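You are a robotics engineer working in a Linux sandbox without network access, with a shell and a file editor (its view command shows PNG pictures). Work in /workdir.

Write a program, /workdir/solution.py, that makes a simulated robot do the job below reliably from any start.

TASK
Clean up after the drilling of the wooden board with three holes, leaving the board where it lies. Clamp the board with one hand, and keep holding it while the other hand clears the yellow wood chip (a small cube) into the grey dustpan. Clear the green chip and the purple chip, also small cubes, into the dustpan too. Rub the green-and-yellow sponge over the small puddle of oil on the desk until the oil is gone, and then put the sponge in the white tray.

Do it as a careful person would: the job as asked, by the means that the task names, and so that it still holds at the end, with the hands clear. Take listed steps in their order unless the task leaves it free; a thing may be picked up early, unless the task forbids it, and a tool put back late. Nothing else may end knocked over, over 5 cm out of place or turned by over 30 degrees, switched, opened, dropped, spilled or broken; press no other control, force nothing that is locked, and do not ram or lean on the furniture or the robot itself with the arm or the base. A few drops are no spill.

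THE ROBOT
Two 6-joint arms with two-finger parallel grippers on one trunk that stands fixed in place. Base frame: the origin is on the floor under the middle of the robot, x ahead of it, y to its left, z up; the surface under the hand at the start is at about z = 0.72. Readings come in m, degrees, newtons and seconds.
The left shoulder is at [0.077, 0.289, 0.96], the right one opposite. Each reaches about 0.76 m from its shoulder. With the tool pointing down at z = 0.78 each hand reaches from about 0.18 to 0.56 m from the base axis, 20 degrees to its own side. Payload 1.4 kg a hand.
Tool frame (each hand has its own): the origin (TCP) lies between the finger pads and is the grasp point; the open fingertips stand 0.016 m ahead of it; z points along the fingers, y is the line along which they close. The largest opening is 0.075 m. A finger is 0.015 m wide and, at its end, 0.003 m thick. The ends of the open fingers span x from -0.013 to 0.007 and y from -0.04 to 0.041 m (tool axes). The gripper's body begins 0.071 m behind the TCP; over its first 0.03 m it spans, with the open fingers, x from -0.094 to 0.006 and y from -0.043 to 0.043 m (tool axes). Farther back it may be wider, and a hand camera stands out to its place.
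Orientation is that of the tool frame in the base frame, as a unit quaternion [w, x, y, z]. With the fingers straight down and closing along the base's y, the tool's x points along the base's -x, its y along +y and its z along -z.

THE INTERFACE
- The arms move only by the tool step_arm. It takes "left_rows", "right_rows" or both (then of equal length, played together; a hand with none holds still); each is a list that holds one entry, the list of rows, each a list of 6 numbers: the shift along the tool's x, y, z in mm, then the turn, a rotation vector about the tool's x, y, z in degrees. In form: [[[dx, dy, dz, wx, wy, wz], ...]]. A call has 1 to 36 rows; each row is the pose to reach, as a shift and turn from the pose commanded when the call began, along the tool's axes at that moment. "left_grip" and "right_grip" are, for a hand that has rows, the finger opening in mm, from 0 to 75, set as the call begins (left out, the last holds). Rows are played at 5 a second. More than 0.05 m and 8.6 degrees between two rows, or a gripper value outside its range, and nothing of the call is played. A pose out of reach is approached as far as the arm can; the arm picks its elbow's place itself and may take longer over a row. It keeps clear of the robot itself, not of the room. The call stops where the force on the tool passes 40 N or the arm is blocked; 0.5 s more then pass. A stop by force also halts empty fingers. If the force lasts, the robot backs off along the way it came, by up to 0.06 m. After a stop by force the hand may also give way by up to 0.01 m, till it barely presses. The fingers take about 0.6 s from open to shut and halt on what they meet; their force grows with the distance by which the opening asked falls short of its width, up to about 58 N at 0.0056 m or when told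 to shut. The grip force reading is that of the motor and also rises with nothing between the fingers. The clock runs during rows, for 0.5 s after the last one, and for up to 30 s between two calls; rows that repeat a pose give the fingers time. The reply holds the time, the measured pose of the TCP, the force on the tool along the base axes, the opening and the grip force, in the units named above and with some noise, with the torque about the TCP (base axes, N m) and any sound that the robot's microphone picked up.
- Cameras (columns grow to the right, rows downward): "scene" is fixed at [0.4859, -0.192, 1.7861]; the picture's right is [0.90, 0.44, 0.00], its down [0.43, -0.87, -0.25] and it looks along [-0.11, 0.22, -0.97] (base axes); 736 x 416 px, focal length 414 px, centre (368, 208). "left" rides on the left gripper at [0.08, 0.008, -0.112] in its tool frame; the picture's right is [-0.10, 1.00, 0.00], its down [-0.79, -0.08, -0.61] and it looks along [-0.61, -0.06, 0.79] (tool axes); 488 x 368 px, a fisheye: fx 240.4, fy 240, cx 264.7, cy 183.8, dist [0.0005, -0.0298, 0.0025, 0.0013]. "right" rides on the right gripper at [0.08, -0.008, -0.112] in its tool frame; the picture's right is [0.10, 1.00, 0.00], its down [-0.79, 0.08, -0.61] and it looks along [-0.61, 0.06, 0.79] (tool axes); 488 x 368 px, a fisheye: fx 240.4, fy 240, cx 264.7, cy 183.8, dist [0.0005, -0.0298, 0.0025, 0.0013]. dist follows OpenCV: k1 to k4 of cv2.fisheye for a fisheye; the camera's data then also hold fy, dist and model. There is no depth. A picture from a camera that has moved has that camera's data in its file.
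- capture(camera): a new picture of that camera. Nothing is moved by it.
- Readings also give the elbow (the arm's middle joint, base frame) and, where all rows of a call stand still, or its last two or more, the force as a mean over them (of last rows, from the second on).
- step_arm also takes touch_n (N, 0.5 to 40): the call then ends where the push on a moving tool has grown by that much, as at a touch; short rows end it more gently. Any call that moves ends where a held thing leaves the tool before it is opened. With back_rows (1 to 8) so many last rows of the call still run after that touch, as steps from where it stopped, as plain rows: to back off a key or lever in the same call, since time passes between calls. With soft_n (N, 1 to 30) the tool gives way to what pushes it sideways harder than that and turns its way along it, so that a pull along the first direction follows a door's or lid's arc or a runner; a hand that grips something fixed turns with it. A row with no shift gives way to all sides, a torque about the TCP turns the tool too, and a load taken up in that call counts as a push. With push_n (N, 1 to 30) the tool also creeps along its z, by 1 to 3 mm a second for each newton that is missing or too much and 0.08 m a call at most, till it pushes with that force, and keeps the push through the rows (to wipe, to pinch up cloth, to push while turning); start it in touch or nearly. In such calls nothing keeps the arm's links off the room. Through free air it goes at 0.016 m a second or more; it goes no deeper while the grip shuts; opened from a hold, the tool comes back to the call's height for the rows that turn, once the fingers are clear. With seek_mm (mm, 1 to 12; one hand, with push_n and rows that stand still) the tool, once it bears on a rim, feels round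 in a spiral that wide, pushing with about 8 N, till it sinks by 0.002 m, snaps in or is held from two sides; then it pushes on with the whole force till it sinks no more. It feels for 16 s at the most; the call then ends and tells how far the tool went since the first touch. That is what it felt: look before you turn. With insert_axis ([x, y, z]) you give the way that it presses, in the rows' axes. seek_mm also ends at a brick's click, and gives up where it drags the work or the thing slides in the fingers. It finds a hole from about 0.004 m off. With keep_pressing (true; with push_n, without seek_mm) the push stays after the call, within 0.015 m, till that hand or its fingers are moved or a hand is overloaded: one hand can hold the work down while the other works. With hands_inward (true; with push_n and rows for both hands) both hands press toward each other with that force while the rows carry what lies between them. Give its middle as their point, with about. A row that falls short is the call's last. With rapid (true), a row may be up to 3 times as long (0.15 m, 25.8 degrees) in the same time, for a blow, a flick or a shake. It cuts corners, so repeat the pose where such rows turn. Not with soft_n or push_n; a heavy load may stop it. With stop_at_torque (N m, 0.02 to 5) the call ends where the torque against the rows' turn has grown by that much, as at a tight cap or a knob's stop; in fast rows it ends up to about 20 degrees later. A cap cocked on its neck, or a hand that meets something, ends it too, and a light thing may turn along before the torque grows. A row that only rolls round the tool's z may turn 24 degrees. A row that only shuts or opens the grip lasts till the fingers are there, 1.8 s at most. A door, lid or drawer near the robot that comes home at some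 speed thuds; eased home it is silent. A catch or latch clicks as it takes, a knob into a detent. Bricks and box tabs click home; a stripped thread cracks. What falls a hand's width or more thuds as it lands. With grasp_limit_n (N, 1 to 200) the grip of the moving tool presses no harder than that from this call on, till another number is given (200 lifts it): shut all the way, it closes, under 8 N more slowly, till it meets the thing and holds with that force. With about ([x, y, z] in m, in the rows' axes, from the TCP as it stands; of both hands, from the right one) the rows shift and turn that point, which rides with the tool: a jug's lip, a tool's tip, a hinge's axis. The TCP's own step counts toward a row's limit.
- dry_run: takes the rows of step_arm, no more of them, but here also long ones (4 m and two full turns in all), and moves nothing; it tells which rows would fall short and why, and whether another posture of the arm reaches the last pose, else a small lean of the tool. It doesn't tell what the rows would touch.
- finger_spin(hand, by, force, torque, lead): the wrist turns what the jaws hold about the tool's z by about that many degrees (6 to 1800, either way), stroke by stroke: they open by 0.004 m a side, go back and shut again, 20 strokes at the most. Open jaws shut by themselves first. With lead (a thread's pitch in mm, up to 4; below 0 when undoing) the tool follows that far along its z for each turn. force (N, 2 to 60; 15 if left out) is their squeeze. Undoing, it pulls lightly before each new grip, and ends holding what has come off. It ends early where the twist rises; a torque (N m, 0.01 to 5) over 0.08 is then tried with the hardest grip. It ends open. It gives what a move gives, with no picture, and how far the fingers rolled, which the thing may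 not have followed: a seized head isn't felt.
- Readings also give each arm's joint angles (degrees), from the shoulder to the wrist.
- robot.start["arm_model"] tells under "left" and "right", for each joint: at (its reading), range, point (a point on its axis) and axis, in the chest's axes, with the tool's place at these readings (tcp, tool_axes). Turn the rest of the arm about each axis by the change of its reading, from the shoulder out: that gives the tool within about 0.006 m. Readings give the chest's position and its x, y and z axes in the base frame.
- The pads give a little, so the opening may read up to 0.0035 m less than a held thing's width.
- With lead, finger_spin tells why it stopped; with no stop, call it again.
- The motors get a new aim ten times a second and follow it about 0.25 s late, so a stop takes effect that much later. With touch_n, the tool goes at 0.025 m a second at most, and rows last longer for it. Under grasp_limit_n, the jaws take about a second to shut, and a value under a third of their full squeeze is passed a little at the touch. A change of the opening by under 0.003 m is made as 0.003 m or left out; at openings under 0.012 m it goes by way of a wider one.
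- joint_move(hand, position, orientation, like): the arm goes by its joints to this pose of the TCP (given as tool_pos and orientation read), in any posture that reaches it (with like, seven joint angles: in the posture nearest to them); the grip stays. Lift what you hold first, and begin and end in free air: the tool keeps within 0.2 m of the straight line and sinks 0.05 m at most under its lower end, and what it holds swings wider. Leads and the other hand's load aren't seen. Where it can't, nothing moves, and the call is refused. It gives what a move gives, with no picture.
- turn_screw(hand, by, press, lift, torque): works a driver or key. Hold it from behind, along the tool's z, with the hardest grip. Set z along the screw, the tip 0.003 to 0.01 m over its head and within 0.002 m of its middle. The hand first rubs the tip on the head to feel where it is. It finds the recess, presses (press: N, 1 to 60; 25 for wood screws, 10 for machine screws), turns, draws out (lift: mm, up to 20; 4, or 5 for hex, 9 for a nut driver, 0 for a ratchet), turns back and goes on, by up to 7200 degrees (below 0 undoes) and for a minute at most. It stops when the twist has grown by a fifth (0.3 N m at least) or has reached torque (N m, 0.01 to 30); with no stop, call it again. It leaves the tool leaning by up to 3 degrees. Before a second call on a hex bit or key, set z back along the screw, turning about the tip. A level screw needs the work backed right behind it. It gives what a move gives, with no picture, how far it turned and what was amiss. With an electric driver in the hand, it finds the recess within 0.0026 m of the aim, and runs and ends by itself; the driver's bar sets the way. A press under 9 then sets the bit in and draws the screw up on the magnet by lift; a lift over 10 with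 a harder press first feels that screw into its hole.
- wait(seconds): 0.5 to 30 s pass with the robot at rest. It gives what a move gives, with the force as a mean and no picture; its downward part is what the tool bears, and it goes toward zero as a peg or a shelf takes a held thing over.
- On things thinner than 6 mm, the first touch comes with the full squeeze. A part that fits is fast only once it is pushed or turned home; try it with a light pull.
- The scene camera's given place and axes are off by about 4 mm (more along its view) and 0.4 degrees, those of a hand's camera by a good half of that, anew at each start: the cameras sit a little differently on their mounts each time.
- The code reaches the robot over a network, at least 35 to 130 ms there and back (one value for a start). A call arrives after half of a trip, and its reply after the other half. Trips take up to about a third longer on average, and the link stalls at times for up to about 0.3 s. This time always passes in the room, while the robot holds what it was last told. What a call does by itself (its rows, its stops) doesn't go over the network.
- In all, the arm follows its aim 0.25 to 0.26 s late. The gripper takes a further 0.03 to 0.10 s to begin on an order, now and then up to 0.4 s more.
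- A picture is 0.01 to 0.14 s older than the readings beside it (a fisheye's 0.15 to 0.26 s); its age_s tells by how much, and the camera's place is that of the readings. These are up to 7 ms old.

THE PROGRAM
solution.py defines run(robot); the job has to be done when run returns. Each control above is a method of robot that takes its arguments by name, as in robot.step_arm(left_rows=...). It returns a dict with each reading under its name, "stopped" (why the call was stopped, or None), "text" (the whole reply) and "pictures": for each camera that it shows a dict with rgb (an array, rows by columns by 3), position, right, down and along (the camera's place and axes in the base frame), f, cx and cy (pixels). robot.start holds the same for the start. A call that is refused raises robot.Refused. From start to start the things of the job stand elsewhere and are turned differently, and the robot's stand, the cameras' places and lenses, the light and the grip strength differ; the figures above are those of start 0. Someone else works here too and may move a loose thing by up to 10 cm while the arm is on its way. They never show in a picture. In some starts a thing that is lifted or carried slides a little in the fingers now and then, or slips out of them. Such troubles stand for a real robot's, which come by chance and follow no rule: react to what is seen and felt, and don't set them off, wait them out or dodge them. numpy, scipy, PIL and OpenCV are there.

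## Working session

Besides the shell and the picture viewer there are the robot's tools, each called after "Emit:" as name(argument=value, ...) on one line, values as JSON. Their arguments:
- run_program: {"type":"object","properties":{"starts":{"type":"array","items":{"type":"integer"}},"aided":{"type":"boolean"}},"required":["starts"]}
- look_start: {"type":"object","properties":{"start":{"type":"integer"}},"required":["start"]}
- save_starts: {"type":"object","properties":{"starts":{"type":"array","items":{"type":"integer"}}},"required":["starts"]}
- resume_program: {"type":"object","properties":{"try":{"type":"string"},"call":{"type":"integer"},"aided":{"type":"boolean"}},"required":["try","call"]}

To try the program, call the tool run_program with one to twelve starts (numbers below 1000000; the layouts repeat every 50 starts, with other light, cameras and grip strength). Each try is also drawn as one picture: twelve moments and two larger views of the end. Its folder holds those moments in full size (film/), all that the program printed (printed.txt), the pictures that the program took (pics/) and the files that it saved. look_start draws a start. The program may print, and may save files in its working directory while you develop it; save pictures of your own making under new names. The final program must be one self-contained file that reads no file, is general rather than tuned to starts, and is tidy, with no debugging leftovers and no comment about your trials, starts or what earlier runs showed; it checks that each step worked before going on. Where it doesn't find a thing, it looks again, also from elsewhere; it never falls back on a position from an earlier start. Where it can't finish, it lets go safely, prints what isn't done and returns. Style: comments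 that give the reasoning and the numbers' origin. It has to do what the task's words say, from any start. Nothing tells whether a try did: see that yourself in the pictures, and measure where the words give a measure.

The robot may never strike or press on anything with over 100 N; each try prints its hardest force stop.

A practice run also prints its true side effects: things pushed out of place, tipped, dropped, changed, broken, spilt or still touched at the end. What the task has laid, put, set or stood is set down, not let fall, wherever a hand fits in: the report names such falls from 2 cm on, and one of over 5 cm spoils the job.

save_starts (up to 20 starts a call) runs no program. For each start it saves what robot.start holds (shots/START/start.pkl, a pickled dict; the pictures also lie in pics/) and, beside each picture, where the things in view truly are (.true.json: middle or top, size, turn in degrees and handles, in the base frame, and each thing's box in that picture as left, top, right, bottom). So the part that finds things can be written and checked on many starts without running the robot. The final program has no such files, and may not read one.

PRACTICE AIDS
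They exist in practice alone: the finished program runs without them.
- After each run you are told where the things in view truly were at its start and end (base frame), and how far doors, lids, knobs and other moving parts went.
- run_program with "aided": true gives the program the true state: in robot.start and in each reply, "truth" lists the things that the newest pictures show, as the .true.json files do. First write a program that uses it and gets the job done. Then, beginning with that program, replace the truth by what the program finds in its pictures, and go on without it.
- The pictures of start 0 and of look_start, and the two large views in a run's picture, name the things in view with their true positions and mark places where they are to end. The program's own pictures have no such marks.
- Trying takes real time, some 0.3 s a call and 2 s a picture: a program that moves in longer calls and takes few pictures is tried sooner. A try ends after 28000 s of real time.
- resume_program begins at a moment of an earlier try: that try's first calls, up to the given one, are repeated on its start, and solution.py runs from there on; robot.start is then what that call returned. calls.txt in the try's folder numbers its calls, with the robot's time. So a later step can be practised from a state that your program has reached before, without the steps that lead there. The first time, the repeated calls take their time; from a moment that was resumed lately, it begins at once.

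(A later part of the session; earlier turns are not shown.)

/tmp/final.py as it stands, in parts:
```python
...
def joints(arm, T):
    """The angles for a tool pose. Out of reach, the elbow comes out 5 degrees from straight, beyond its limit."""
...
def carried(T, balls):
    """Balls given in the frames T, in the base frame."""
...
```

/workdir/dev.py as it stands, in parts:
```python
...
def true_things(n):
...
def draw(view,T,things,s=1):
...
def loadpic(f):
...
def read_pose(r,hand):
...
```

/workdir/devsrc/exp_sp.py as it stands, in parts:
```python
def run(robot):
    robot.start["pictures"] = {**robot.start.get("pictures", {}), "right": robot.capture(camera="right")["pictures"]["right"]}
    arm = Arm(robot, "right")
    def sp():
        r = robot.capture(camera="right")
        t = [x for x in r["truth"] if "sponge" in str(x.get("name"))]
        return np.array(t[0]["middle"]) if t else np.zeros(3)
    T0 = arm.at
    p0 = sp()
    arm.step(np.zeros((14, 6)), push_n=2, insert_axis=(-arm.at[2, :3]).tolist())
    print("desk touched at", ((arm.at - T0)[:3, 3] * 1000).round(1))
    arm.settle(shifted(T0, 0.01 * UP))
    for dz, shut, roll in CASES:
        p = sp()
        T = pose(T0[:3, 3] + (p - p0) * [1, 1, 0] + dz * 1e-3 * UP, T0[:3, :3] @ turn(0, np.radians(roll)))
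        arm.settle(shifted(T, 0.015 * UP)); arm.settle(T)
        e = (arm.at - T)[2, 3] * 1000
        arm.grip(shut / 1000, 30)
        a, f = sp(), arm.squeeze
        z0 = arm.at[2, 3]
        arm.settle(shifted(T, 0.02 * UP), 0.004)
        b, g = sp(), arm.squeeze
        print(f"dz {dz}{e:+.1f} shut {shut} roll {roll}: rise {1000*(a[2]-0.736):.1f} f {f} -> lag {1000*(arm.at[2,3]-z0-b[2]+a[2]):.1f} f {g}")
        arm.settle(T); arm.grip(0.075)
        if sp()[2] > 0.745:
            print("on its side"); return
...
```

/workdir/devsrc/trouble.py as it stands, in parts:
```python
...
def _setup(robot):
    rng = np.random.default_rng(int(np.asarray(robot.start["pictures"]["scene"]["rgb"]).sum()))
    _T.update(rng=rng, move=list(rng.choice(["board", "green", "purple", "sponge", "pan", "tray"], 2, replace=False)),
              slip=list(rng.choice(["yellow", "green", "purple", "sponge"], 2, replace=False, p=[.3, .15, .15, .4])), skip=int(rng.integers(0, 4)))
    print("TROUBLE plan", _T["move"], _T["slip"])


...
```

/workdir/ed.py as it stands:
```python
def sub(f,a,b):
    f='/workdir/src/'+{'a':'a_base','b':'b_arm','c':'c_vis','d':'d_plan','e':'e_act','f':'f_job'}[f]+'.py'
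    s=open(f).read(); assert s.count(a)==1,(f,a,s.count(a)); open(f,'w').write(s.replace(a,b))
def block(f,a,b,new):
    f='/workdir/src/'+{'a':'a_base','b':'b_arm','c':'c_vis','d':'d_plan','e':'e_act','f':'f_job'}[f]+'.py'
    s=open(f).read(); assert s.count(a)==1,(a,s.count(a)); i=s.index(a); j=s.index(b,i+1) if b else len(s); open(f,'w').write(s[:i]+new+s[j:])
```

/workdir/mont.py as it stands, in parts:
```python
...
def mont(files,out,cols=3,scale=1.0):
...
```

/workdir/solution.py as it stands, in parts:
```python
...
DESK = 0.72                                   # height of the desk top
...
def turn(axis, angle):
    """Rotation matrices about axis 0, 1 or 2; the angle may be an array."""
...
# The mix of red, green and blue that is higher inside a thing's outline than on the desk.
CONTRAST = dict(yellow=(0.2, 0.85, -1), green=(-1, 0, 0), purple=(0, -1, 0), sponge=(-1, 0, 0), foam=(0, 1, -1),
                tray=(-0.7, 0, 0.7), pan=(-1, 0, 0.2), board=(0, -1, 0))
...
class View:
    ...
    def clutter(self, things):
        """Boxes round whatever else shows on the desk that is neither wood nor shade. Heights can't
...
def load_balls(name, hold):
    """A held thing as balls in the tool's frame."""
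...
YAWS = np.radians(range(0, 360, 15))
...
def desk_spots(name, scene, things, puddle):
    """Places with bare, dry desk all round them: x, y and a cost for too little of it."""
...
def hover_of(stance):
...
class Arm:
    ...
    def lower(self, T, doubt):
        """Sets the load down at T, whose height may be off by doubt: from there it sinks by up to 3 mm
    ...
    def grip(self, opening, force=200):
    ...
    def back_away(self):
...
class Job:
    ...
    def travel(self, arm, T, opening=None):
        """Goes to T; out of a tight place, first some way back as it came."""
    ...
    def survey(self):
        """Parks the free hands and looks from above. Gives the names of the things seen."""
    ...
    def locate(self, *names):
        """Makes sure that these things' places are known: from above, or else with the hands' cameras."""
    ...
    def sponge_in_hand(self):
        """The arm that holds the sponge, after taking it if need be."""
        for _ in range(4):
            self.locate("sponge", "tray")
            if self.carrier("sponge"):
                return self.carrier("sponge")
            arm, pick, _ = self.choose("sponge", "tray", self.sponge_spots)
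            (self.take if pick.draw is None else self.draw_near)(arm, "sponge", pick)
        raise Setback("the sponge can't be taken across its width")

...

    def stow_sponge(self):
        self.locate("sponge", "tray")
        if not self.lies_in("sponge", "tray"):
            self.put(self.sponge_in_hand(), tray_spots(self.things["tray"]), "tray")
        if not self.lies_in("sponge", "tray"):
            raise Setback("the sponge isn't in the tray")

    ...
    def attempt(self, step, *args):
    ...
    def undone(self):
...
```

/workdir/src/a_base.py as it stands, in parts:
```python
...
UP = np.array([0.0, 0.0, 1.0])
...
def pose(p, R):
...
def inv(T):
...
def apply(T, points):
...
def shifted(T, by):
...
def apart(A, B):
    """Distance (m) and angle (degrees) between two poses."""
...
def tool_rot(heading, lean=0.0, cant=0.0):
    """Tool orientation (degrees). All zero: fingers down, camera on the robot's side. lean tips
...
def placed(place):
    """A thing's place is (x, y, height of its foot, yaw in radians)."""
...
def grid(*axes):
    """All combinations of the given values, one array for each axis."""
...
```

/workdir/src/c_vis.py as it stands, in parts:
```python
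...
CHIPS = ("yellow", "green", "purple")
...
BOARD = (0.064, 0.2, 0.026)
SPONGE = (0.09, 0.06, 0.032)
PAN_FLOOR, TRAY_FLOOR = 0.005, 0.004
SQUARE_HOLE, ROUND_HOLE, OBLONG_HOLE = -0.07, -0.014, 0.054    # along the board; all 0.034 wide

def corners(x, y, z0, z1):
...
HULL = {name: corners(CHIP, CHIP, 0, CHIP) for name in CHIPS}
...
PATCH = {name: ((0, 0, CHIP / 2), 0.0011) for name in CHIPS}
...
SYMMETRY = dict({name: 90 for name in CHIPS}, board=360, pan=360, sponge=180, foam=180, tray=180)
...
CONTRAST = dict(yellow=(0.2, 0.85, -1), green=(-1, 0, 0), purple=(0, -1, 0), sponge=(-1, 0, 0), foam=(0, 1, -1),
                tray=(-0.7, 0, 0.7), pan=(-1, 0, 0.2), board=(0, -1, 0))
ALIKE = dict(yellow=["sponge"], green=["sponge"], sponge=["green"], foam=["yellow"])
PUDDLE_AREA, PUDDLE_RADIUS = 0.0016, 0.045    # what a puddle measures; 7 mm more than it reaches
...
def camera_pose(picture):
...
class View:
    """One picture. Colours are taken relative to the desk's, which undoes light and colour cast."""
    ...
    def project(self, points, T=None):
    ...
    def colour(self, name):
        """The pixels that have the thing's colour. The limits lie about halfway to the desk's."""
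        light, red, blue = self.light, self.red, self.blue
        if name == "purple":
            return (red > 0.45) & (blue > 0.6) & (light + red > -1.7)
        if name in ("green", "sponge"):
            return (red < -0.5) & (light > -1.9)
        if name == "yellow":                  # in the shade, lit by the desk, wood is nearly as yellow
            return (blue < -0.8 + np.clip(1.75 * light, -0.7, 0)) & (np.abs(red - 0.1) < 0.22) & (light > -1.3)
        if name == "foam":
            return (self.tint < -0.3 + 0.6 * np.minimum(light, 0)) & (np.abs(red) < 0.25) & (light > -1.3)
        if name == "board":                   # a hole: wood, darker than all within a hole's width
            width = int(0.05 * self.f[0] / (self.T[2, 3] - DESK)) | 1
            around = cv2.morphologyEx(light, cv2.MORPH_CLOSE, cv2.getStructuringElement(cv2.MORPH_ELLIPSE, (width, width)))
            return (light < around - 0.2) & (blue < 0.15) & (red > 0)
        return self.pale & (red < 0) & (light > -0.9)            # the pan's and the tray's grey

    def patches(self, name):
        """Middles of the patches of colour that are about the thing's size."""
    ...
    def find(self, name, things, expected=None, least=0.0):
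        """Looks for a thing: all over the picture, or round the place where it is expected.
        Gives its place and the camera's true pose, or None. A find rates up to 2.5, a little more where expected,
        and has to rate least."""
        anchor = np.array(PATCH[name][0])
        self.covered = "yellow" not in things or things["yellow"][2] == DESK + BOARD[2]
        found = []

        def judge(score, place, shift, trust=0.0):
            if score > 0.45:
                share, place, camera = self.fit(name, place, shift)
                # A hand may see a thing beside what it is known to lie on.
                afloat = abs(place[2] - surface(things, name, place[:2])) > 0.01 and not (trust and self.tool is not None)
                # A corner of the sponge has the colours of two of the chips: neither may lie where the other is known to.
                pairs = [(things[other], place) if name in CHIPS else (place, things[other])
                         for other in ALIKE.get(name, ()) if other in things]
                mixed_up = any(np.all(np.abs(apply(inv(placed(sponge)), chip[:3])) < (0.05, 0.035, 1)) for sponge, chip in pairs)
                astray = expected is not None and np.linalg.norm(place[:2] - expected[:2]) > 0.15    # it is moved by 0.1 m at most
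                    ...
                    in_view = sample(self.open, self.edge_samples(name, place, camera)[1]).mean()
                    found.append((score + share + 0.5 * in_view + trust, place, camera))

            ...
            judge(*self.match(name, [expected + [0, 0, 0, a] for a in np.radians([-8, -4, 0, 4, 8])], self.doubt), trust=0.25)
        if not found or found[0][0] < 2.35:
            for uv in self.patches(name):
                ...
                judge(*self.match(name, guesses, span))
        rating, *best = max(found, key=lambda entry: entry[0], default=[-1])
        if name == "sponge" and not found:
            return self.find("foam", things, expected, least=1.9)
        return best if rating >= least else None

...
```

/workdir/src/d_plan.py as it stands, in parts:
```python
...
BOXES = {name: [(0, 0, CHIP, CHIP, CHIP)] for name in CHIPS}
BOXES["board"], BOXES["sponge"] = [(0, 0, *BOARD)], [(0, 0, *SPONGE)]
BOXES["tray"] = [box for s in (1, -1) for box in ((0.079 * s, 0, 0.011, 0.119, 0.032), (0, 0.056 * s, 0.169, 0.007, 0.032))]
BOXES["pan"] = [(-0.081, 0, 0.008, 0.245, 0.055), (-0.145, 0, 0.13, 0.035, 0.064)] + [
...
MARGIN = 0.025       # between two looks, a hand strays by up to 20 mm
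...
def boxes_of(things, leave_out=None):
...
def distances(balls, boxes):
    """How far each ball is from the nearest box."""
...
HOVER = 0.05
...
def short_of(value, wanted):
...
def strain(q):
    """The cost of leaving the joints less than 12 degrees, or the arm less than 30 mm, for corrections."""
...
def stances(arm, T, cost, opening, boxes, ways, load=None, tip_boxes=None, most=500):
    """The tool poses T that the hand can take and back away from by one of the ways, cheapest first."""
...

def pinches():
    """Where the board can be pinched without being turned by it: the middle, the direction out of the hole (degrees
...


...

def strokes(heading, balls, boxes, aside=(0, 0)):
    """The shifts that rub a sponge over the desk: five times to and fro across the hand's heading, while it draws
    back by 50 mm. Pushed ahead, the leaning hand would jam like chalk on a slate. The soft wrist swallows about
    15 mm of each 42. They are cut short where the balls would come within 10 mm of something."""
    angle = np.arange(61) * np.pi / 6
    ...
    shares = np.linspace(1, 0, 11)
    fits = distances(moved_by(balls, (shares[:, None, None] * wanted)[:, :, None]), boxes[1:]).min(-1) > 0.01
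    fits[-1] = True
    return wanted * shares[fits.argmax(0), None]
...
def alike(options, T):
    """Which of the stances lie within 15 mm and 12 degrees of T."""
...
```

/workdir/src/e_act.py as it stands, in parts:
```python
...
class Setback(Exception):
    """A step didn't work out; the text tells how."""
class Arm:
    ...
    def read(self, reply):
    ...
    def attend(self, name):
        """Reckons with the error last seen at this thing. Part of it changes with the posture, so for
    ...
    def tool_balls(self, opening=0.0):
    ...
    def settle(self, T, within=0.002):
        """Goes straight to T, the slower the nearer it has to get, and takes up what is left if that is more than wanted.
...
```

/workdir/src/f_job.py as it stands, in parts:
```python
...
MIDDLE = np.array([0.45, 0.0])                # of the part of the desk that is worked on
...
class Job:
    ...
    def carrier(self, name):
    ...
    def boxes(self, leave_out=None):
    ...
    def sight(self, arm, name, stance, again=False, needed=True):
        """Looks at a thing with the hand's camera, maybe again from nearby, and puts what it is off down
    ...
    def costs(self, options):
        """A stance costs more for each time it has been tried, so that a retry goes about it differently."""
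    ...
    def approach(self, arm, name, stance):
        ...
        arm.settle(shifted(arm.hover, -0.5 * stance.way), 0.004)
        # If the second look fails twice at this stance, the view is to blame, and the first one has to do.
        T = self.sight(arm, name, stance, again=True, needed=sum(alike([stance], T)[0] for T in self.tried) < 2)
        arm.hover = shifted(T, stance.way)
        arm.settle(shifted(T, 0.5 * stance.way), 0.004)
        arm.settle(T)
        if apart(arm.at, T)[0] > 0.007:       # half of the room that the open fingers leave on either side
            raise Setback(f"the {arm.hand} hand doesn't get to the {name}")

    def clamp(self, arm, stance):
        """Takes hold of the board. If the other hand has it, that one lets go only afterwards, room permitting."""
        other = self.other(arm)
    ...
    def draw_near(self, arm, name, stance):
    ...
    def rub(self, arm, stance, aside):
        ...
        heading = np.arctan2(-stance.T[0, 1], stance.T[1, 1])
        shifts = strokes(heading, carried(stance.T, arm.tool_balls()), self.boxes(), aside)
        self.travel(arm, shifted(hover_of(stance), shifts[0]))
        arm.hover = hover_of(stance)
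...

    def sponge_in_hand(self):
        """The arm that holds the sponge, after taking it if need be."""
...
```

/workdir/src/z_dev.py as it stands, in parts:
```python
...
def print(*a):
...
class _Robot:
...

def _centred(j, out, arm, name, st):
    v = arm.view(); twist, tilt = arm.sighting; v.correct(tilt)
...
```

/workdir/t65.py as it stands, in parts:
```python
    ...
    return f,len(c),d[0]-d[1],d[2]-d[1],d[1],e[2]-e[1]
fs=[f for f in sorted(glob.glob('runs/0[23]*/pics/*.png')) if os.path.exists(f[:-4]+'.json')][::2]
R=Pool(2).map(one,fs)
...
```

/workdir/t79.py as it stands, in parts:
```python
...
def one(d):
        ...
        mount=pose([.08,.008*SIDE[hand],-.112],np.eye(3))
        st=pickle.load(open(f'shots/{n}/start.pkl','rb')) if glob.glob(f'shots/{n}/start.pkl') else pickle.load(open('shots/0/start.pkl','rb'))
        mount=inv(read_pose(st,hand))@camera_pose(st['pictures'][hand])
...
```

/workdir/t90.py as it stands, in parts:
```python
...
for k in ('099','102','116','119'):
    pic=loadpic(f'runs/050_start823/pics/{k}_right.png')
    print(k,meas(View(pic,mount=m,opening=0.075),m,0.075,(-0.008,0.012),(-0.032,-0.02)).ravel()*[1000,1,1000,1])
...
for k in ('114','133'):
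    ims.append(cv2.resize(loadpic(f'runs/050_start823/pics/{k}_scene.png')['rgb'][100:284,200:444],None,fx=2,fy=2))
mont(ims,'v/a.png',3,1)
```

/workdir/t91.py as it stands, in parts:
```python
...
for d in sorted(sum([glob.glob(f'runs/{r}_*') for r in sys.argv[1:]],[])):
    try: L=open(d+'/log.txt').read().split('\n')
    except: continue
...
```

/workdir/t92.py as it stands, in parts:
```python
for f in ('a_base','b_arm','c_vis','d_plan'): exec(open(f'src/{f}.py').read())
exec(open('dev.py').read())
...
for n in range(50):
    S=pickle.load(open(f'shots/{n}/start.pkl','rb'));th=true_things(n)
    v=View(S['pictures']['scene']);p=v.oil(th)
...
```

```bash
cd /workdir; python3 - <<'E'
from ed import *
# centring
block('f','''        # If the second look fails twice''','''        arm.settle(T)
        if apart(arm.at, T)[0] > 0.007''','''        # If the second look fails twice at this stance, the view is to blame, and the first one has to do.
        needed = sum(alike([stance], T)[0] for T in self.tried) < 2
        for look in range(1 if name in CHIPS else 3):            # the open fingers clear the wider things by 6 mm only
            T = self.sight(arm, name, stance, again=True, needed=needed and not look)
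            arm.hover, halfway = shifted(T, stance.way), shifted(T, 0.5 * stance.way)
            centred = abs((inv(halfway) @ arm.at)[1, 3]) < 0.002
            arm.settle(halfway, 0.004 if centred or name in CHIPS else 0.002)
            if centred:
                break
''')
# berth of the strokes
sub('d','def strokes(heading, balls, boxes, aside=(0, 0)):','def strokes(heading, balls, boxes, aside=(0, 0), berth=MARGIN):')
sub('d','They are cut short where the balls would come within 10 mm of something."""','They are cut short where the balls would come nearer to something than berth."""')
sub('d','boxes[1:]).min(-1) > 0.01\n','boxes[1:]).min(-1) > berth\n')
sub('f','''        shifts = strokes(heading, carried(stance.T, arm.tool_balls()), self.boxes(), aside)
''','''        berth = max(MARGIN - 0.005 * self.rubs, 0.005)           # nearer to other things only while oil is left
        shifts = strokes(heading, carried(stance.T, arm.tool_balls()), self.boxes(), aside, berth)
''')
# a standing sponge
sub('c','''SPONGE = (0.09, 0.06, 0.032)
''','''SPONGE = (0.09, 0.06, 0.032)
STANDING = {"sponge on its side": (0.09, 0.032, 0.06), "sponge on its end": (0.06, 0.032, 0.09)}     # as a fall may leave it
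''')
sub('c','''ALIKE = dict(''','''for posture, size in STANDING.items():        # both of its layers show, and both lack blue
    HULL[posture], PATCH[posture] = corners(*size[:2], 0, size[2]), ((0, 0, size[2] / 2), 0.004)
    SYMMETRY[posture], CONTRAST[posture] = 180, (0, 0, -1)
ALIKE = dict(''')
sub('c','''        if name == "board":                   # a hole''','''        if name in STANDING:
            return self.colour("sponge") | self.colour("foam")
        if name == "board":                   # a hole''')
sub('c','''        Gives its place and the camera's true pose, or None. A find rates up to 2.5, a little more where expected,
        and has to rate least."""''','''        Gives its place, the camera's true pose and a rating, or None. A find rates up to 2.5, a little more
        where expected, and has to rate least."""''')
sub('c','found.append((score + share + 0.5 * in_view + trust, place, camera))','found.append((place, camera, score + share + 0.5 * in_view + trust))')
sub('c','if not found or found[0][0] < 2.35:','if not found or found[0][2] < 2.35:')
sub('c','''        rating, *best = max(found, key=lambda entry: entry[0], default=[-1])
''','')
sub('c','''        return best if rating >= least else None''','''        return max((entry for entry in found if entry[2] >= least), key=lambda entry: entry[2], default=None)''')
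sub('d','''BOXES["board"], BOXES["sponge"] = [(0, 0, *BOARD)], [(0, 0, *SPONGE)]
''','''BOXES.update({name: [(0, 0, *size)] for name, size in dict(STANDING, board=BOARD, sponge=SPONGE).items()})
''')
sub('d','''def pinches():''','''def topplings(arm, name, place, boxes):
    """Ways to tip a standing sponge over, towards the hand's camera or aside, and best towards the middle of the desk. The fingertips
    come down behind it, to 18 mm under its top, and go on till 25 mm past its middle: 10 mm more than it takes."""
    height, found = STANDING[name][2], []
    for way in np.outer((1, -1), placed(place)[:3, 1]):
        heading, lean, gap = grid(range(-90, 91, 30), range(0, 51, 10), (0.035, 0.05, 0.065))
        R = tool_rot(np.degrees(np.arctan2(-way[1], -way[0])) + heading, lean)
        T = pose(place[:3] + (height - 0.018) * UP - gap[:, None] * way - R @ [0, 0, 0.016], R)
        fallen = np.r_[place[:3] + (SPONGE[2] + height) / 2 * way + 0.01 * UP, 0.045]
        cost = 20 * np.linalg.norm(fallen[:2] - MIDDLE) + 2 * short_of(distances(fallen, boxes[1:]), 0.02) + (heading / 90) ** 2 + 20 * gap
        for stance in stances(arm, T, cost, 0.03, boxes + boxes_of({name: place}), [HOVER * UP]):
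            move = pose(way * (0.025 + way @ (place[:3] - apply(stance.T, [0, 0, 0.016]))), np.eye(3))
            found.append(stance._replace(cost=stance.cost + strain(joints(arm, move @ stance.T)), draw=move, shut=0.03))
    return found


def pinches():''')
sub('f','''    def sponge_in_hand(self):''','''    def lay_flat(self):
        """Tips the sponge over if a fall has left it standing on an edge."""
        for name in STANDING:
            self.things.pop(name, None)
        finds = {name: self.scene.find(name, self.things) for name in ("sponge", *STANDING)}
        name = max(finds, key=lambda name: finds[name][2] if finds[name] else 0)
        if name == "sponge" or self.carrier("sponge"):
            return
        self.things.pop("sponge", None)
        self.things[name] = finds[name][0]
        best = (np.inf, None, None)
        for arm in self.arms:
            arm.attend(name)
            options = topplings(arm, name, self.things[name], self.boxes(name))
            if options and self.costs(options).min() < best[0]:
                best = (self.costs(options).min(), arm, options[self.costs(options).argmin()])
        if best[1] is None:
            raise Setback(f"no hand gets to the {name}")
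        self.draw_near(best[1], name, best[2])

    def sponge_in_hand(self):''')
E
cat > t93.py <<'E'
for f in ('a_base','b_arm','c_vis','d_plan'): exec(open(f'src/{f}.py').read())
exec(open('dev.py').read())
def rate(v,th):
    return [ (lambda f: f and (round(f[2],2),f[0].round(3).tolist()))(v.find(k,th)) for k in ('sponge',*STANDING)]
for n in range(50):
    S=pickle.load(open(f'shots/{n}/start.pkl','rb'));th=true_things(n)
    r=rate(View(S['pictures']['scene']),th)
    if r[1] or r[2]: print(n,[x and x[0] for x in r])
th=true_things(23);del th['sponge']
for k in ('114','133','134','156'):
    print(k,rate(View(loadpic(f'runs/050_start823/pics/{k}_scene.png')),th))
E
export OMP_NUM_THREADS=1 OPENBLAS_NUM_THREADS=1; python3 t93.py; cat devsrc/trouble.py
```

```text
1 [np.float64(2.45), np.float64(1.8), np.float64(1.53)]
3 [np.float64(2.46), np.float64(1.58), None]
7 [np.float64(2.46), np.float64(1.73), np.float64(1.72)]
8 [None, np.float64(1.54), None]
9 [np.float64(2.36), np.float64(1.77), np.float64(1.82)]
12 [np.float64(2.42), np.float64(1.49), None]
13 [np.float64(2.45), np.float64(1.66), None]
14 [np.float64(2.45), np.float64(1.46), np.float64(1.45)]
15 [np.float64(1.76), np.float64(1.42), np.float64(2.21)]
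16 [np.float64(2.46), None, np.float64(1.76)]
18 [np.float64(2.43), np.float64(1.51), np.float64(1.54)]
19 [np.float64(2.26), np.float64(1.58), None]
21 [np.float64(2.46), np.float64(1.62), np.float64(1.7)]
22 [np.float64(2.46), np.float64(1.51), None]
23 [np.float64(2.24), np.float64(1.55), None]
24 [np.float64(2.47), np.float64(1.63), None]
25 [np.float64(2.43), np.float64(1.56), np.float64(1.49)]
26 [np.float64(2.46), np.float64(1.5), None]
27 [np.float64(2.3), np.float64(1.63), None]
28 [np.float64(1.9), np.float64(1.53), np.float64(1.6)]
30 [np.float64(2.47), np.float64(1.65), None]
31 [np.float64(2.44), None, np.float64(1.58)]
32 [np.float64(2.47), None, np.float64(1.41)]
33 [np.float64(2.37), np.float64(1.69), None]
34 [np.float64(2.47), np.float64(1.51), np.float64(1.6)]
35 [np.float64(2.22), np.float64(1.55), None]
36 [np.float64(2.24), np.float64(1.68), None]
37 [np.float64(2.46), np.float64(1.57), None]
38 [np.float64(1.73), np.float64(1.51), np.float64(1.9)]
39 [np.float64(2.46), None, np.float64(1.55)]
40 [np.float64(2.47), np.float64(1.61), np.float64(1.66)]
42 [np.float64(2.43), np.float64(1.53), None]
44 [np.float64(2.4), np.float64(1.5), None]
45 [np.float64(2.26), None, np.float64(1.41)]
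46 [np.float64(2.47), np.float64(2.01), np.float64(1.91)]
47 [np.float64(2.46), None, np.float64(1.65)]
48 [np.float64(2.4), np.float64(1.54), None]
114 [(np.float64(2.34), [0.446, -0.314, 0.72, 1.982]), None, None]
133 [None, None, None]
134 [None, None, None]
156 [None, None, (np.float64(1.55), [0.439, -0.295, 0.72, 1.997])]


# ---- DEV ONLY: emulated troubles
_T = {}


def _setup(robot):
    rng = np.random.default_rng(int(np.asarray(robot.start["pictures"]["scene"]["rgb"]).sum()))
    _T.update(rng=rng, move=list(rng.choice(["board", "green", "purple", "sponge", "pan", "tray"], 2, replace=False)),
              slip=list(rng.choice(["yellow", "green", "purple", "sponge"], 2, replace=False, p=[.3, .15, .15, .4])), skip=int(rng.integers(0, 4)))
    print("TROUBLE plan", _T["move"], _T["slip"])


def _corrupt(job, name):
    if name not in _T["move"] or name not in job.things:
        return
    _T["move"].remove(name)
    rng = _T["rng"]
    rest = {k: v for k, v in job.things.items() if k != name and not (name == "board" and k == "yellow") and not (name == "pan" and v[2] > DESK)}
    for _ in range(200):
        a = rng.random() * 6.283
        d = np.r_[rng.uniform(0.03, 0.1) * np.array([np.cos(a), np.sin(a)]), 0, rng.normal() * 0.2]
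        p = job.things[name] + d
        pts = np.linspace(HULL[name][:, None], HULL[name][None], 6).reshape(-1, 3) * [1, 1, 0]
        if distances(np.c_[apply(placed(p), pts), np.zeros(len(pts))], boxes_of(rest) + list(job.clutter)).min() > 0.025 \
                and 0.3 < p[0] < 0.62 and -0.32 < p[1] < 0.33:
            M = placed(p) @ inv(placed(job.things[name]))
            for k in set(job.things) - set(rest):
                job.things[k] = np.r_[apply(M, job.things[k][:3])[:2], job.things[k][2], job.things[k][3] + d[3]]
            print("TROUBLE moved", name, d.round(3))
            return


def _before_choose(job, name, *a):
    _corrupt(job, "board" if name == "yellow" else name)
    if name in CHIPS and _T["rng"].random() < 0.5:
        _corrupt(job, "pan")


_wrap(Job, "choose", None, _before_choose)
_wrap(Job, "stow_sponge", None, lambda job: _corrupt(job, "tray"))
_follow = Arm.follow


def _slipping(arm, poses, opening=None, gain=1.0):
    import sys
    if arm.load in _T["slip"] and sys._getframe(1).f_code.co_name == "travel" and len(poses) > 3:
        if arm.load == "sponge" and _T["skip"] > 0:
            _T["skip"] -= 1
        else:
            _T["slip"].remove(arm.load)
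            k = int(_T["rng"].integers(1, len(poses) - 1))
            _follow(arm, poses[:k], opening, gain)
            print("TROUBLE slip", arm.load, arm.at[:3, 3].round(3))
            arm.step(np.zeros((3, 6)), 0.075 if arm.load == "sponge" else 0.045)
            arm.step(np.zeros((3, 6)), ACROSS if arm.load == "sponge" else 0.0)
            poses = poses[k:]
    return _follow(arm, poses, opening, gain)


Arm.follow = _slipping


def run(robot):
    _setup(robot)
    Job(_Robot(robot)).run()
```

```bash
cd /workdir; cat > t94.py <<'E'
for f in ('a_base','b_arm','c_vis','d_plan'): exec(open(f'src/{f}.py').read())
exec(open('dev.py').read())
v=View(loadpic('runs/050_start823/pics/133_scene.png'))
u=v.project([0.44,-0.3,0.75]).astype(int);sl=np.s_[u[1]-40:u[1]+40,u[0]-50:u[0]+50]
name='sponge on its side'
ims=[cv2.resize(x[sl],None,fx=4.6,fy=4.6,interpolation=cv2.INTER_CUBIC) for x in (v.rgb,np.dstack([v.colour('foam'),v.colour('sponge'),0*v.light]).astype(np.uint8)*255)]
ims=[cv2.resize(i,(488,368)) for i in ims]
ims+=[loadpic(f'runs/050_start823/pics/{k}_right.png')['rgb'] for k in ('146','149','152','169')]
mont(ims,'v/a.png',3,1)
print(v.patches(name),u)
E
python3 t94.py
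```

```text
[array([218.217, 287.373]), array([494.044, 262.513]), array([518.281, 258.51 ])] [224 286]
```

View /workdir/v/a.png

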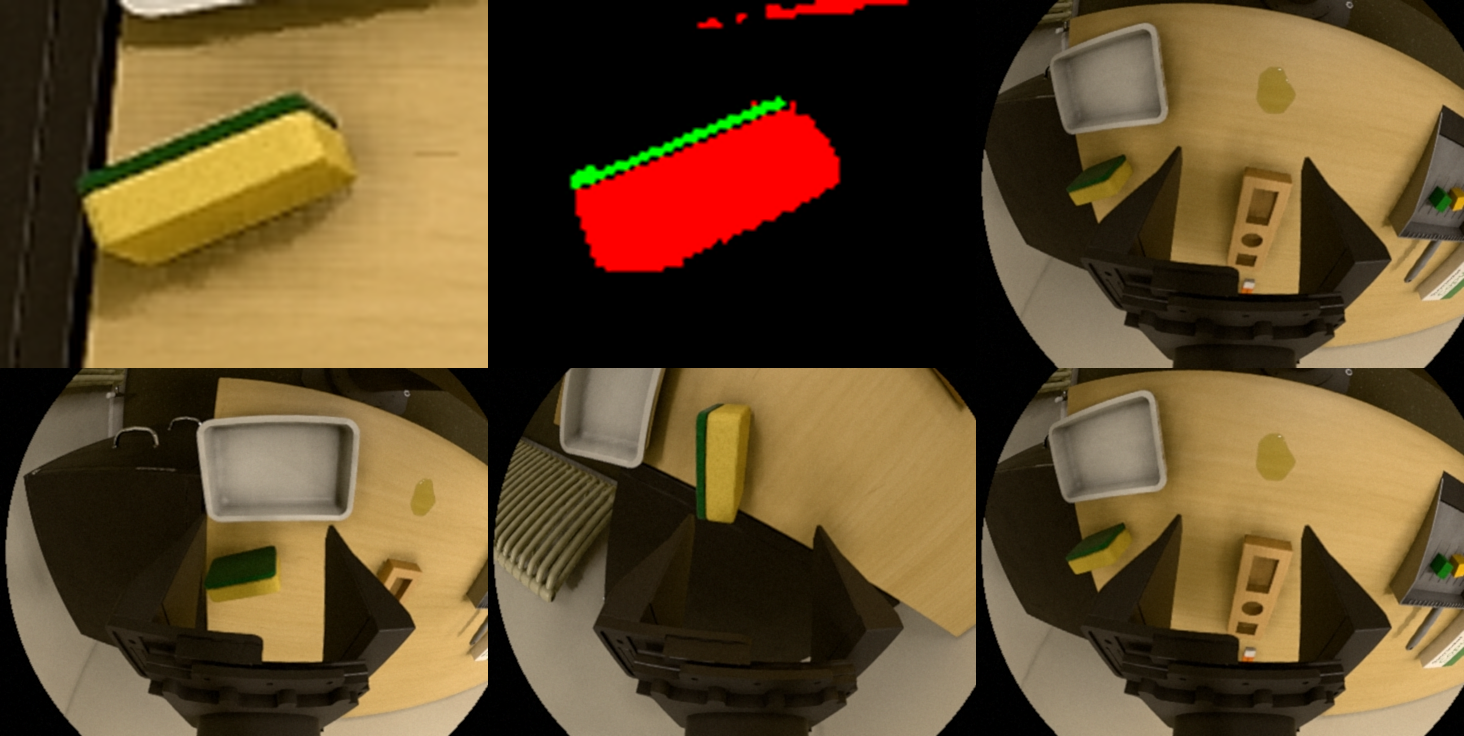

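```bash
cd /workdir; cat > t95.py <<'E'
for f in ('a_base','b_arm','c_vis','d_plan'): exec(open(f'src/{f}.py').read())
exec(open('dev.py').read())
v=View(loadpic('runs/050_start823/pics/133_scene.png'));print(v.f,v.T[:3,3])
name='sponge on its side'
_m,_f=View.match,View.fit
def m(s,*a):
    o=_m(s,*a);print('match',o);return o
def f(s,*a):
    o=_f(s,*a);print('fit',o[:2]);P.append(o[1]);return o
View.match,View.fit=m,f;P=[]
v.find(name,{})
u=v.project([0.44,-0.3,0.75]).astype(int)*5;sl=np.s_[u[1]-200:u[1]+200,u[0]-250:u[0]+250]
mont([draw(v,v.T,{name:P[0]},5)[sl],cv2.resize(np.clip(v.image[...,2]*150,0,255).astype(np.uint8),None,fx=5,fy=5)[sl][...,None].repeat(3,2)],'v/a.png',2,1)
E
python3 t95.py
```

```text
[504.6 504.6] [ 0.566 -0.014  1.754]
match (np.float32(0.83263475), array([ 0.442, -0.311,  0.72 ,  1.99 ]), array([0., 0.]))
fit (np.float64(0.32973387346162897), array([ 0.442, -0.309,  0.72 ,  2.019]))
match (np.float32(0.383664), array([0.391, 0.238, 0.72 , 1.78 ]), array([5.769, 0.   ]))
match (np.float32(0.3403475), array([0.382, 0.287, 0.72 , 1.78 ]), array([-5.691,  0.   ]))
```

View /workdir/v/a.png

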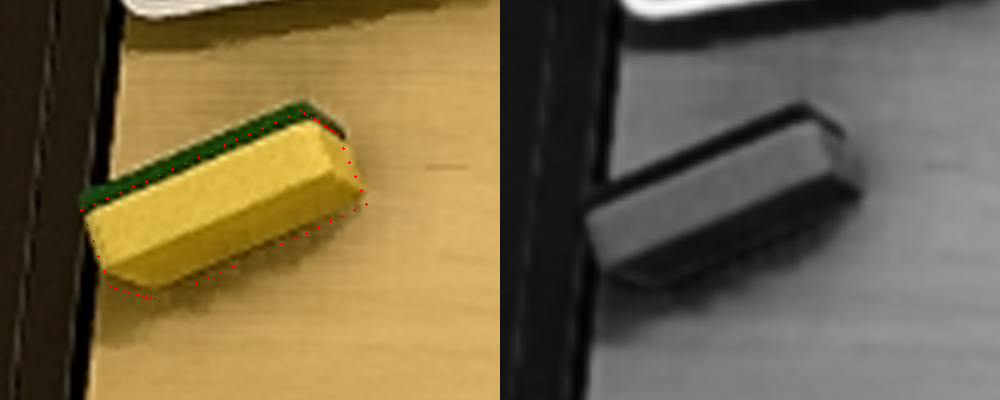

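```bash
cd /workdir; python3 - <<'E'
from ed import *
sub('c','# both of its layers show, and both lack blue','# both of its layers show')
sub('c','= 180, (0, 0, -1)','= 180, (-1, 2, -1)')
E
export OMP_NUM_THREADS=1 OPENBLAS_NUM_THREADS=1; python3 t95.py;  python3 t93.py | sed 's/np.float64//g' | tr '\n' ';'
```

```text
[504.6 504.6] [ 0.566 -0.014  1.754]
match (np.float32(0.83263475), array([ 0.442, -0.311,  0.72 ,  1.99 ]), array([0., 0.]))
fit (np.float64(1.0), array([ 0.437, -0.311,  0.72 ,  1.986]))
match (np.float32(0.383664), array([0.391, 0.238, 0.72 , 1.78 ]), array([5.769, 0.   ]))
match (np.float32(0.3403475), array([0.382, 0.287, 0.72 , 1.78 ]), array([-5.691,  0.   ]))
1 [(2.45), (1.83), (1.53)];3 [(2.46), (1.49), None];7 [(2.46), (1.76), (1.49)];8 [None, (1.61), (1.71)];9 [(2.36), (1.8), (1.82)];12 [(2.42), (1.55), None];13 [(2.45), (1.69), None];14 [(2.45), (1.47), None];15 [(1.76), None, (2.3)];16 [(2.46), None, (1.7)];18 [(2.43), (1.51), (1.54)];19 [(2.26), (1.51), None];21 [(2.46), (1.65), None];22 [(2.46), (1.55), None];24 [(2.47), (1.68), None];25 [(2.43), (1.65), (1.53)];26 [(2.46), (1.48), (1.56)];27 [(2.3), (1.77), None];28 [(1.9), (1.6), (1.55)];30 [(2.47), (1.67), None];31 [(2.44), None, (1.61)];32 [(2.47), (1.77), (1.41)];33 [(2.37), (1.67), None];34 [(2.47), (1.48), (1.68)];35 [(2.22), (1.5), None];36 [(2.24), (1.66), None];37 [(2.46), (1.61), None];38 [(1.73), (1.65), (2.11)];40 [(2.47), (1.51), (1.72)];42 [(2.43), (1.62), None];44 [(2.4), (1.45), None];45 [(2.26), None, (1.49)];46 [(2.47), (2.09), (1.91)];47 [(2.46), None, (1.48)];48 [(2.4), (1.68), None];114 [((2.34), [0.446, -0.314, 0.72, 1.982]), ((1.57), [0.459, -0.305, 0.72, 1.94]), None];133 [None, ((2.33), [0.437, -0.311, 0.72, 1.986]), ((1.61), [0.447, -0.314, 0.72, 1.981])];134 [None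, ((2.34), [0.437, -0.311, 0.72, 1.985]), ((1.62), [0.447, -0.314, 0.72, 1.976])];156 [None, ((2.34), [0.437, -0.311, 0.72, 1.989]), ((1.55), [0.437, -0.292, 0.72, 2.008])];
```

View /workdir/v/a.png

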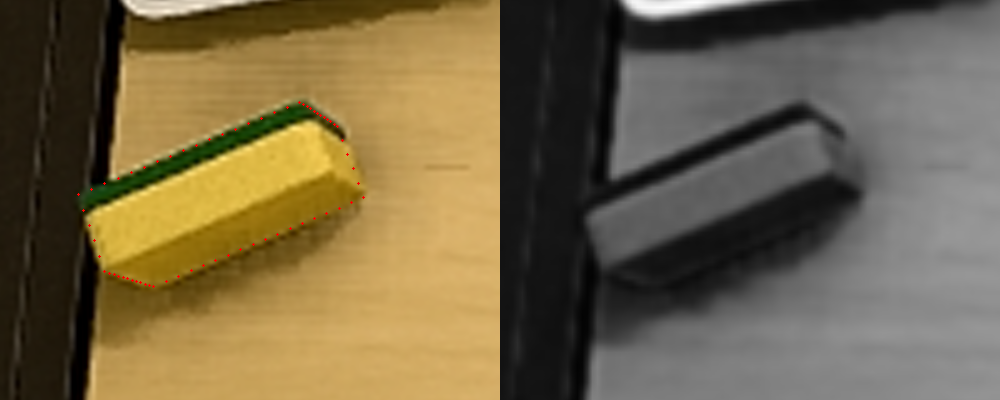

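```bash
cd /workdir; cat > t96.py <<'E'
for f in ('a_base','b_arm','c_vis','d_plan'): exec(open(f'src/{f}.py').read())
exec(open('dev.py').read())
import re
C=[(-1,0,0),(-1.3,1,0),(-1.2,0.7,0)]
# scene accuracy
E=[]
for n in range(50):
    S=pickle.load(open(f'shots/{n}/start.pkl','rb'));th=true_things(n);v=View(S['pictures']['scene'])
    ref=v.find('tray',th,th['tray']);r=[]
    for c in C:
        CONTRAST['sponge']=c;f=v.find('sponge',th)
        r.append([*(f[0]-th['sponge'])[:2]*1000,(np.degrees(f[0][3]-th['sponge'][3])+90)%180-90,f[2]] if f else [np.nan]*4)
    E.append(r)
E=np.array(E);ok=E[:,0,3]>2.1;print(ok.sum(),E[ok].mean(0),E[ok].std(0),np.isnan(E[:,:,0]).sum(0))
S0=pickle.load(open('shots/0/start.pkl','rb'));M={h:inv(read_pose(S0,h))@camera_pose(S0['pictures'][h]) for h in ('left','right')}
for d in sorted(glob.glob('runs/057_*')):
    L=open(d+'/log.txt').read().split('\n');pics=sorted(glob.glob(d+'/pics/*.png'))[3:];k=-1;n=int(d[-4:])
    desk={h:View(loadpic(f'{d}/pics/000_{h}.png'),mount=M[h],opening=.075).desk for h in M}
    for i,l in enumerate(L):
        if 'capture' in l:
            k+=1
            if L[i+1].startswith('sight sponge') and float(L[i+1].split()[-1] if 'NONE' not in L[i+1] else 0)<0.9:
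                h=l.split()[-1];v=View(loadpic(pics[k]),mount=M[h],opening=.075,desk=desk[h]);r=[]
                for c in C:
                    CONTRAST['sponge']=c;f=v.find('sponge',{'tray':true_things(n)['tray']})
                    r.append(f and (round(float(f[2]),2),((inv(f[1]@inv(M[h]))@placed(f[0]))[:3,3]*1000).round(1).tolist()))
                print(pics[k][5:],r)
E
export OMP_NUM_THREADS=1 OPENBLAS_NUM_THREADS=1; python3 t96.py
```

```text
44 [[ 0.469 -0.755 -0.021  2.422]
 [ 0.363 -0.626 -0.05   2.453]
 [ 0.394 -0.653 -0.062  2.451]] [[5.581 4.618 0.646 0.073]
 [5.433 4.658 0.429 0.048]
 [5.499 4.664 0.471 0.047]] [3 2 2]
057_start1123/pics/111_right.png [(2.18, [-6.0, 10.0, 114.8]), (2.43, [-6.2, 10.6, 116.3]), (2.43, [-5.9, 10.7, 116.0])]
057_start1123/pics/114_right.png [(2.09, [0.2, -2.1, 59.1]), (2.41, [0.0, -1.5, 59.7]), (2.34, [0.3, -1.4, 59.5])]
057_start1123/pics/118_right.png [(1.86, [-0.2, -1.4, 29.0]), (2.22, [-0.0, -0.0, 31.0]), (2.1, [0.2, -0.1, 30.8])]
057_start1123/pics/158_right.png [(2.2, [2.8, 3.4, 85.9]), (2.36, [2.3, 3.8, 86.2]), (2.35, [2.4, 3.8, 86.1])]
057_start1124/pics/142_right.png [(1.79, [7.4, -2.6, 28.8]), (1.9, [7.0, -2.5, 29.4]), (1.86, [7.2, -2.4, 29.3])]
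057_start1124/pics/179_right.png [(1.86, [23.1, 4.6, 79.3]), (2.16, [23.4, 5.1, 78.5]), (2.09, [23.0, 5.1, 79.5])]
057_start1125/pics/146_right.png [None, None, None]
057_start1125/pics/151_right.png [None, None, None]
057_start1126/pics/161_right.png [(2.26, [4.7, 6.4, 91.1]), (2.48, [4.7, 6.3, 91.3]), (2.47, [4.8, 6.3, 91.2])]
057_start1127/pics/218_right.png [(1.83, [29.6, -2.0, 77.8]), (2.18, [32.9, -3.0, 82.8]), (1.92, [28.4, -2.1, 80.3])]
057_start1128/pics/160_right.png [(2.22, [6.6, 1.9, 98.0]), (2.48, [6.4, 2.1, 97.6]), (2.46, [6.5, 2.1, 97.6])]
057_start1129/pics/110_right.png [(1.39, [11.1, -9.7, 22.1]), (1.73, [-2.5, -8.8, 58.9]), (1.39, [10.9, -9.6, 22.3])]
057_start1129/pics/113_right.png [None, None, None]
057_start1129/pics/171_right.png [(1.97, [34.5, 1.1, 92.1]), (2.15, [35.0, 1.1, 90.9]), (2.12, [34.9, 1.1, 91.3])]
057_start1130/pics/151_right.png [(1.93, [6.3, -26.8, 121.8]), (2.11, [6.6, -28.5, 119.4]), (2.03, [6.9, -28.1, 119.1])]
057_start1130/pics/154_right.png [(1.55, [18.5, -9.7, 11.9]), (1.7, [1.8, -9.5, 55.0]), (1.53, [18.3, -9.7, 12.2])]
057_start1130/pics/173_right.png [None, None, None]
057_start1130/pics/175_right.png [None, None, None]
```

```bash
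cd /workdir; sed -e "s/'sponge'/'green'/g; s/sight sponge/sight green/; s/<0.9:/<0.99:/; s/{'tray':true_things(n)\['tray'\]}/{'pan':true_things(n)['pan']}/; s/+90)%180-90/+45)%90-45/" t96.py > t97.py; export OMP_NUM_THREADS=1 OPENBLAS_NUM_THREADS=1; python3 t97.py
```

```text
45 [[ 0.065 -0.204 -0.134  2.345]
 [ 0.037 -0.365  0.124  2.279]
 [-0.278 -0.117 -0.33   2.355]] [[6.349 4.626 1.697 0.075]
 [6.692 5.004 4.15  0.127]
 [6.472 4.816 3.455 0.064]] [0 1 0]
057_start1123/pics/070_left.png [(2.04, [35.0, 2.6, 80.7]), (2.4, [33.7, 2.0, 83.5]), (2.34, [33.9, 2.1, 83.3])]
057_start1124/pics/063_left.png [(2.26, [4.5, 1.6, 21.6]), (2.26, [4.2, 1.6, 22.3]), (2.26, [4.3, 1.5, 21.9])]
057_start1124/pics/077_left.png [(2.25, [30.1, 10.7, 76.7]), (2.44, [30.6, 10.8, 75.3]), (2.38, [30.4, 10.8, 75.8])]
057_start1125/pics/086_left.png [(2.23, [27.2, 6.1, 79.1]), (2.16, [26.8, 6.3, 80.0]), (2.18, [27.0, 6.3, 79.6])]
057_start1126/pics/060_left.png [(2.15, [7.8, -1.9, 19.8]), (2.15, [7.6, -1.7, 20.2]), (2.15, [7.6, -1.8, 20.0])]
057_start1126/pics/078_left.png [(2.42, [33.6, -0.1, 81.9]), (2.4, [33.1, 0.1, 82.9]), (2.44, [33.3, 0.0, 82.6])]
057_start1127/pics/092_left.png [(2.35, [4.6, 1.4, 22.6]), (2.37, [4.3, 1.4, 23.1]), (2.37, [4.5, 1.4, 22.7])]
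057_start1127/pics/108_left.png [(2.14, [31.4, 5.3, 80.4]), (2.19, [31.2, 5.3, 80.7]), (2.25, [31.3, 5.1, 80.4])]
057_start1128/pics/051_left.png [(2.43, [26.8, -3.1, 111.0]), (2.45, [26.8, -3.2, 109.4]), (2.45, [26.9, -3.2, 109.3])]
057_start1128/pics/058_left.png [(2.03, [4.7, 0.5, 18.4]), (2.31, [4.8, 0.6, 17.7]), (2.28, [4.7, 0.6, 17.8])]
057_start1128/pics/075_left.png [(2.26, [27.5, -3.0, 77.7]), (2.46, [27.5, -2.9, 76.4]), (2.46, [27.6, -2.9, 76.6])]
057_start1129/pics/072_left.png [(2.29, [30.9, -1.6, 84.2]), (2.35, [30.6, -1.8, 84.8]), (2.37, [30.8, -1.7, 84.3])]
057_start1130/pics/084_left.png [(2.01, [41.2, -2.3, 70.5]), (2.33, [41.2, -2.1, 67.5]), (2.33, [41.3, -2.2, 67.4])]
```

```bash
cd /workdir; python3 - <<'E'
from ed import *
sub('c','sponge=(-1, 0, 0), foam','sponge=(-1.3, 1, 0), foam')
block('f','''    def lay_flat(self):''','''            if self.carrier("sponge"):
                return self.carrier("sponge")''','''    def tip_over(self, name):
        options = []
        for arm in self.arms:
            arm.attend(name)
            options += [(arm, stance) for stance in topplings(arm, name, self.things[name], self.boxes(name))]
        if not options:
            raise Setback(f"no hand gets to the {name}")
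        arm, stance = options[self.costs([stance for _, stance in options]).argmin()]
        self.draw_near(arm, name, stance)

    def locate_sponge(self):
        """Finds the sponge and the tray. After a setback the sponge may stand on an edge; then it is laid flat."""
        if self.setbacks and not self.carrier("sponge"):
            finds = {name: self.scene.find(name, self.things, least=2.0) for name in ("sponge", *STANDING)}
            name = max(finds, key=lambda name: finds[name][2] if finds[name] else 0)
            self.things = {other: place for other, place in self.things.items() if other not in STANDING}
            if name in STANDING:
                self.things.pop("sponge", None)
                self.things[name] = finds[name][0]
                self.clutter = self.scene.clutter(self.things)
                self.tip_over(name)
        self.locate("sponge", "tray")

    def sponge_in_hand(self):
        """The arm that holds the sponge, after taking it if need be."""
        for _ in range(4):
            self.locate_sponge()
''')
sub('f','''    def stow_sponge(self):
        self.locate("sponge", "tray")''','''    def stow_sponge(self):
        self.locate_sponge()''')
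E
python3 - <<'E'
s=open('/workdir/src/z_dev.py').read()
i=s.index('def _centred'); open('/workdir/devsrc/centred.py','w').write('\n\n'+s[i:]); open('/workdir/src/z_dev.py','w').write(s[:i].rstrip()+'\n')
E
cat > devsrc/stand.py <<'E'


# ---- DEV ONLY: stands the sponge up, then lets the program go on
def run(robot):
    job = Job(_Robot(robot))
    rng = np.random.default_rng(int(np.asarray(robot.start["pictures"]["scene"]["rgb"]).sum()))
    job.attempt(job.survey)
    job.attempt(job.sponge_in_hand)
    arm = job.carrier("sponge")
    job.survey()
    end = rng.random() < 0.5
    spots = desk_spots("sponge", job.scene, job.things, job.puddle)
    x, y, yaw, s = grid(range(len(spots)), [0], YAWS, (1, -1))
    Rs = turn(2, yaw) @ turn(1 if end else 0, s * np.radians(80 if end else 60))
    P = np.c_[spots[x.astype(int), :2], 0 * x + DESK + (0.058 if end else 0.07)]
    T = pose(P - Rs @ [0, 0, 0.016], Rs) @ inv(arm.hold)
    o = stances(arm, T, spots[x.astype(int), 2] + 2 * rng.random(len(x)), 0.075, job.boxes(), [0.07 * UP], load_balls("sponge", arm.hold))
    print("STAND", "end" if end else "side", len(o))
    job.travel(arm, hover_of(o[0])); arm.hover = hover_of(o[0])
    arm.lower(o[0].T, 0.008)
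    arm.grip(0.075); arm.load = None; arm.back_away()
    def first():
        job.wipe = lambda: None
        if not job.setbacks:
            raise Setback("dropped")
        job.stow_sponge()
    job.attempt(first)
    job.attempt(job.free_hands)
    print(job.undone()[3:])
E
cat src/*.py devsrc/stand.py > solution.py
```

```text
(no output)
```

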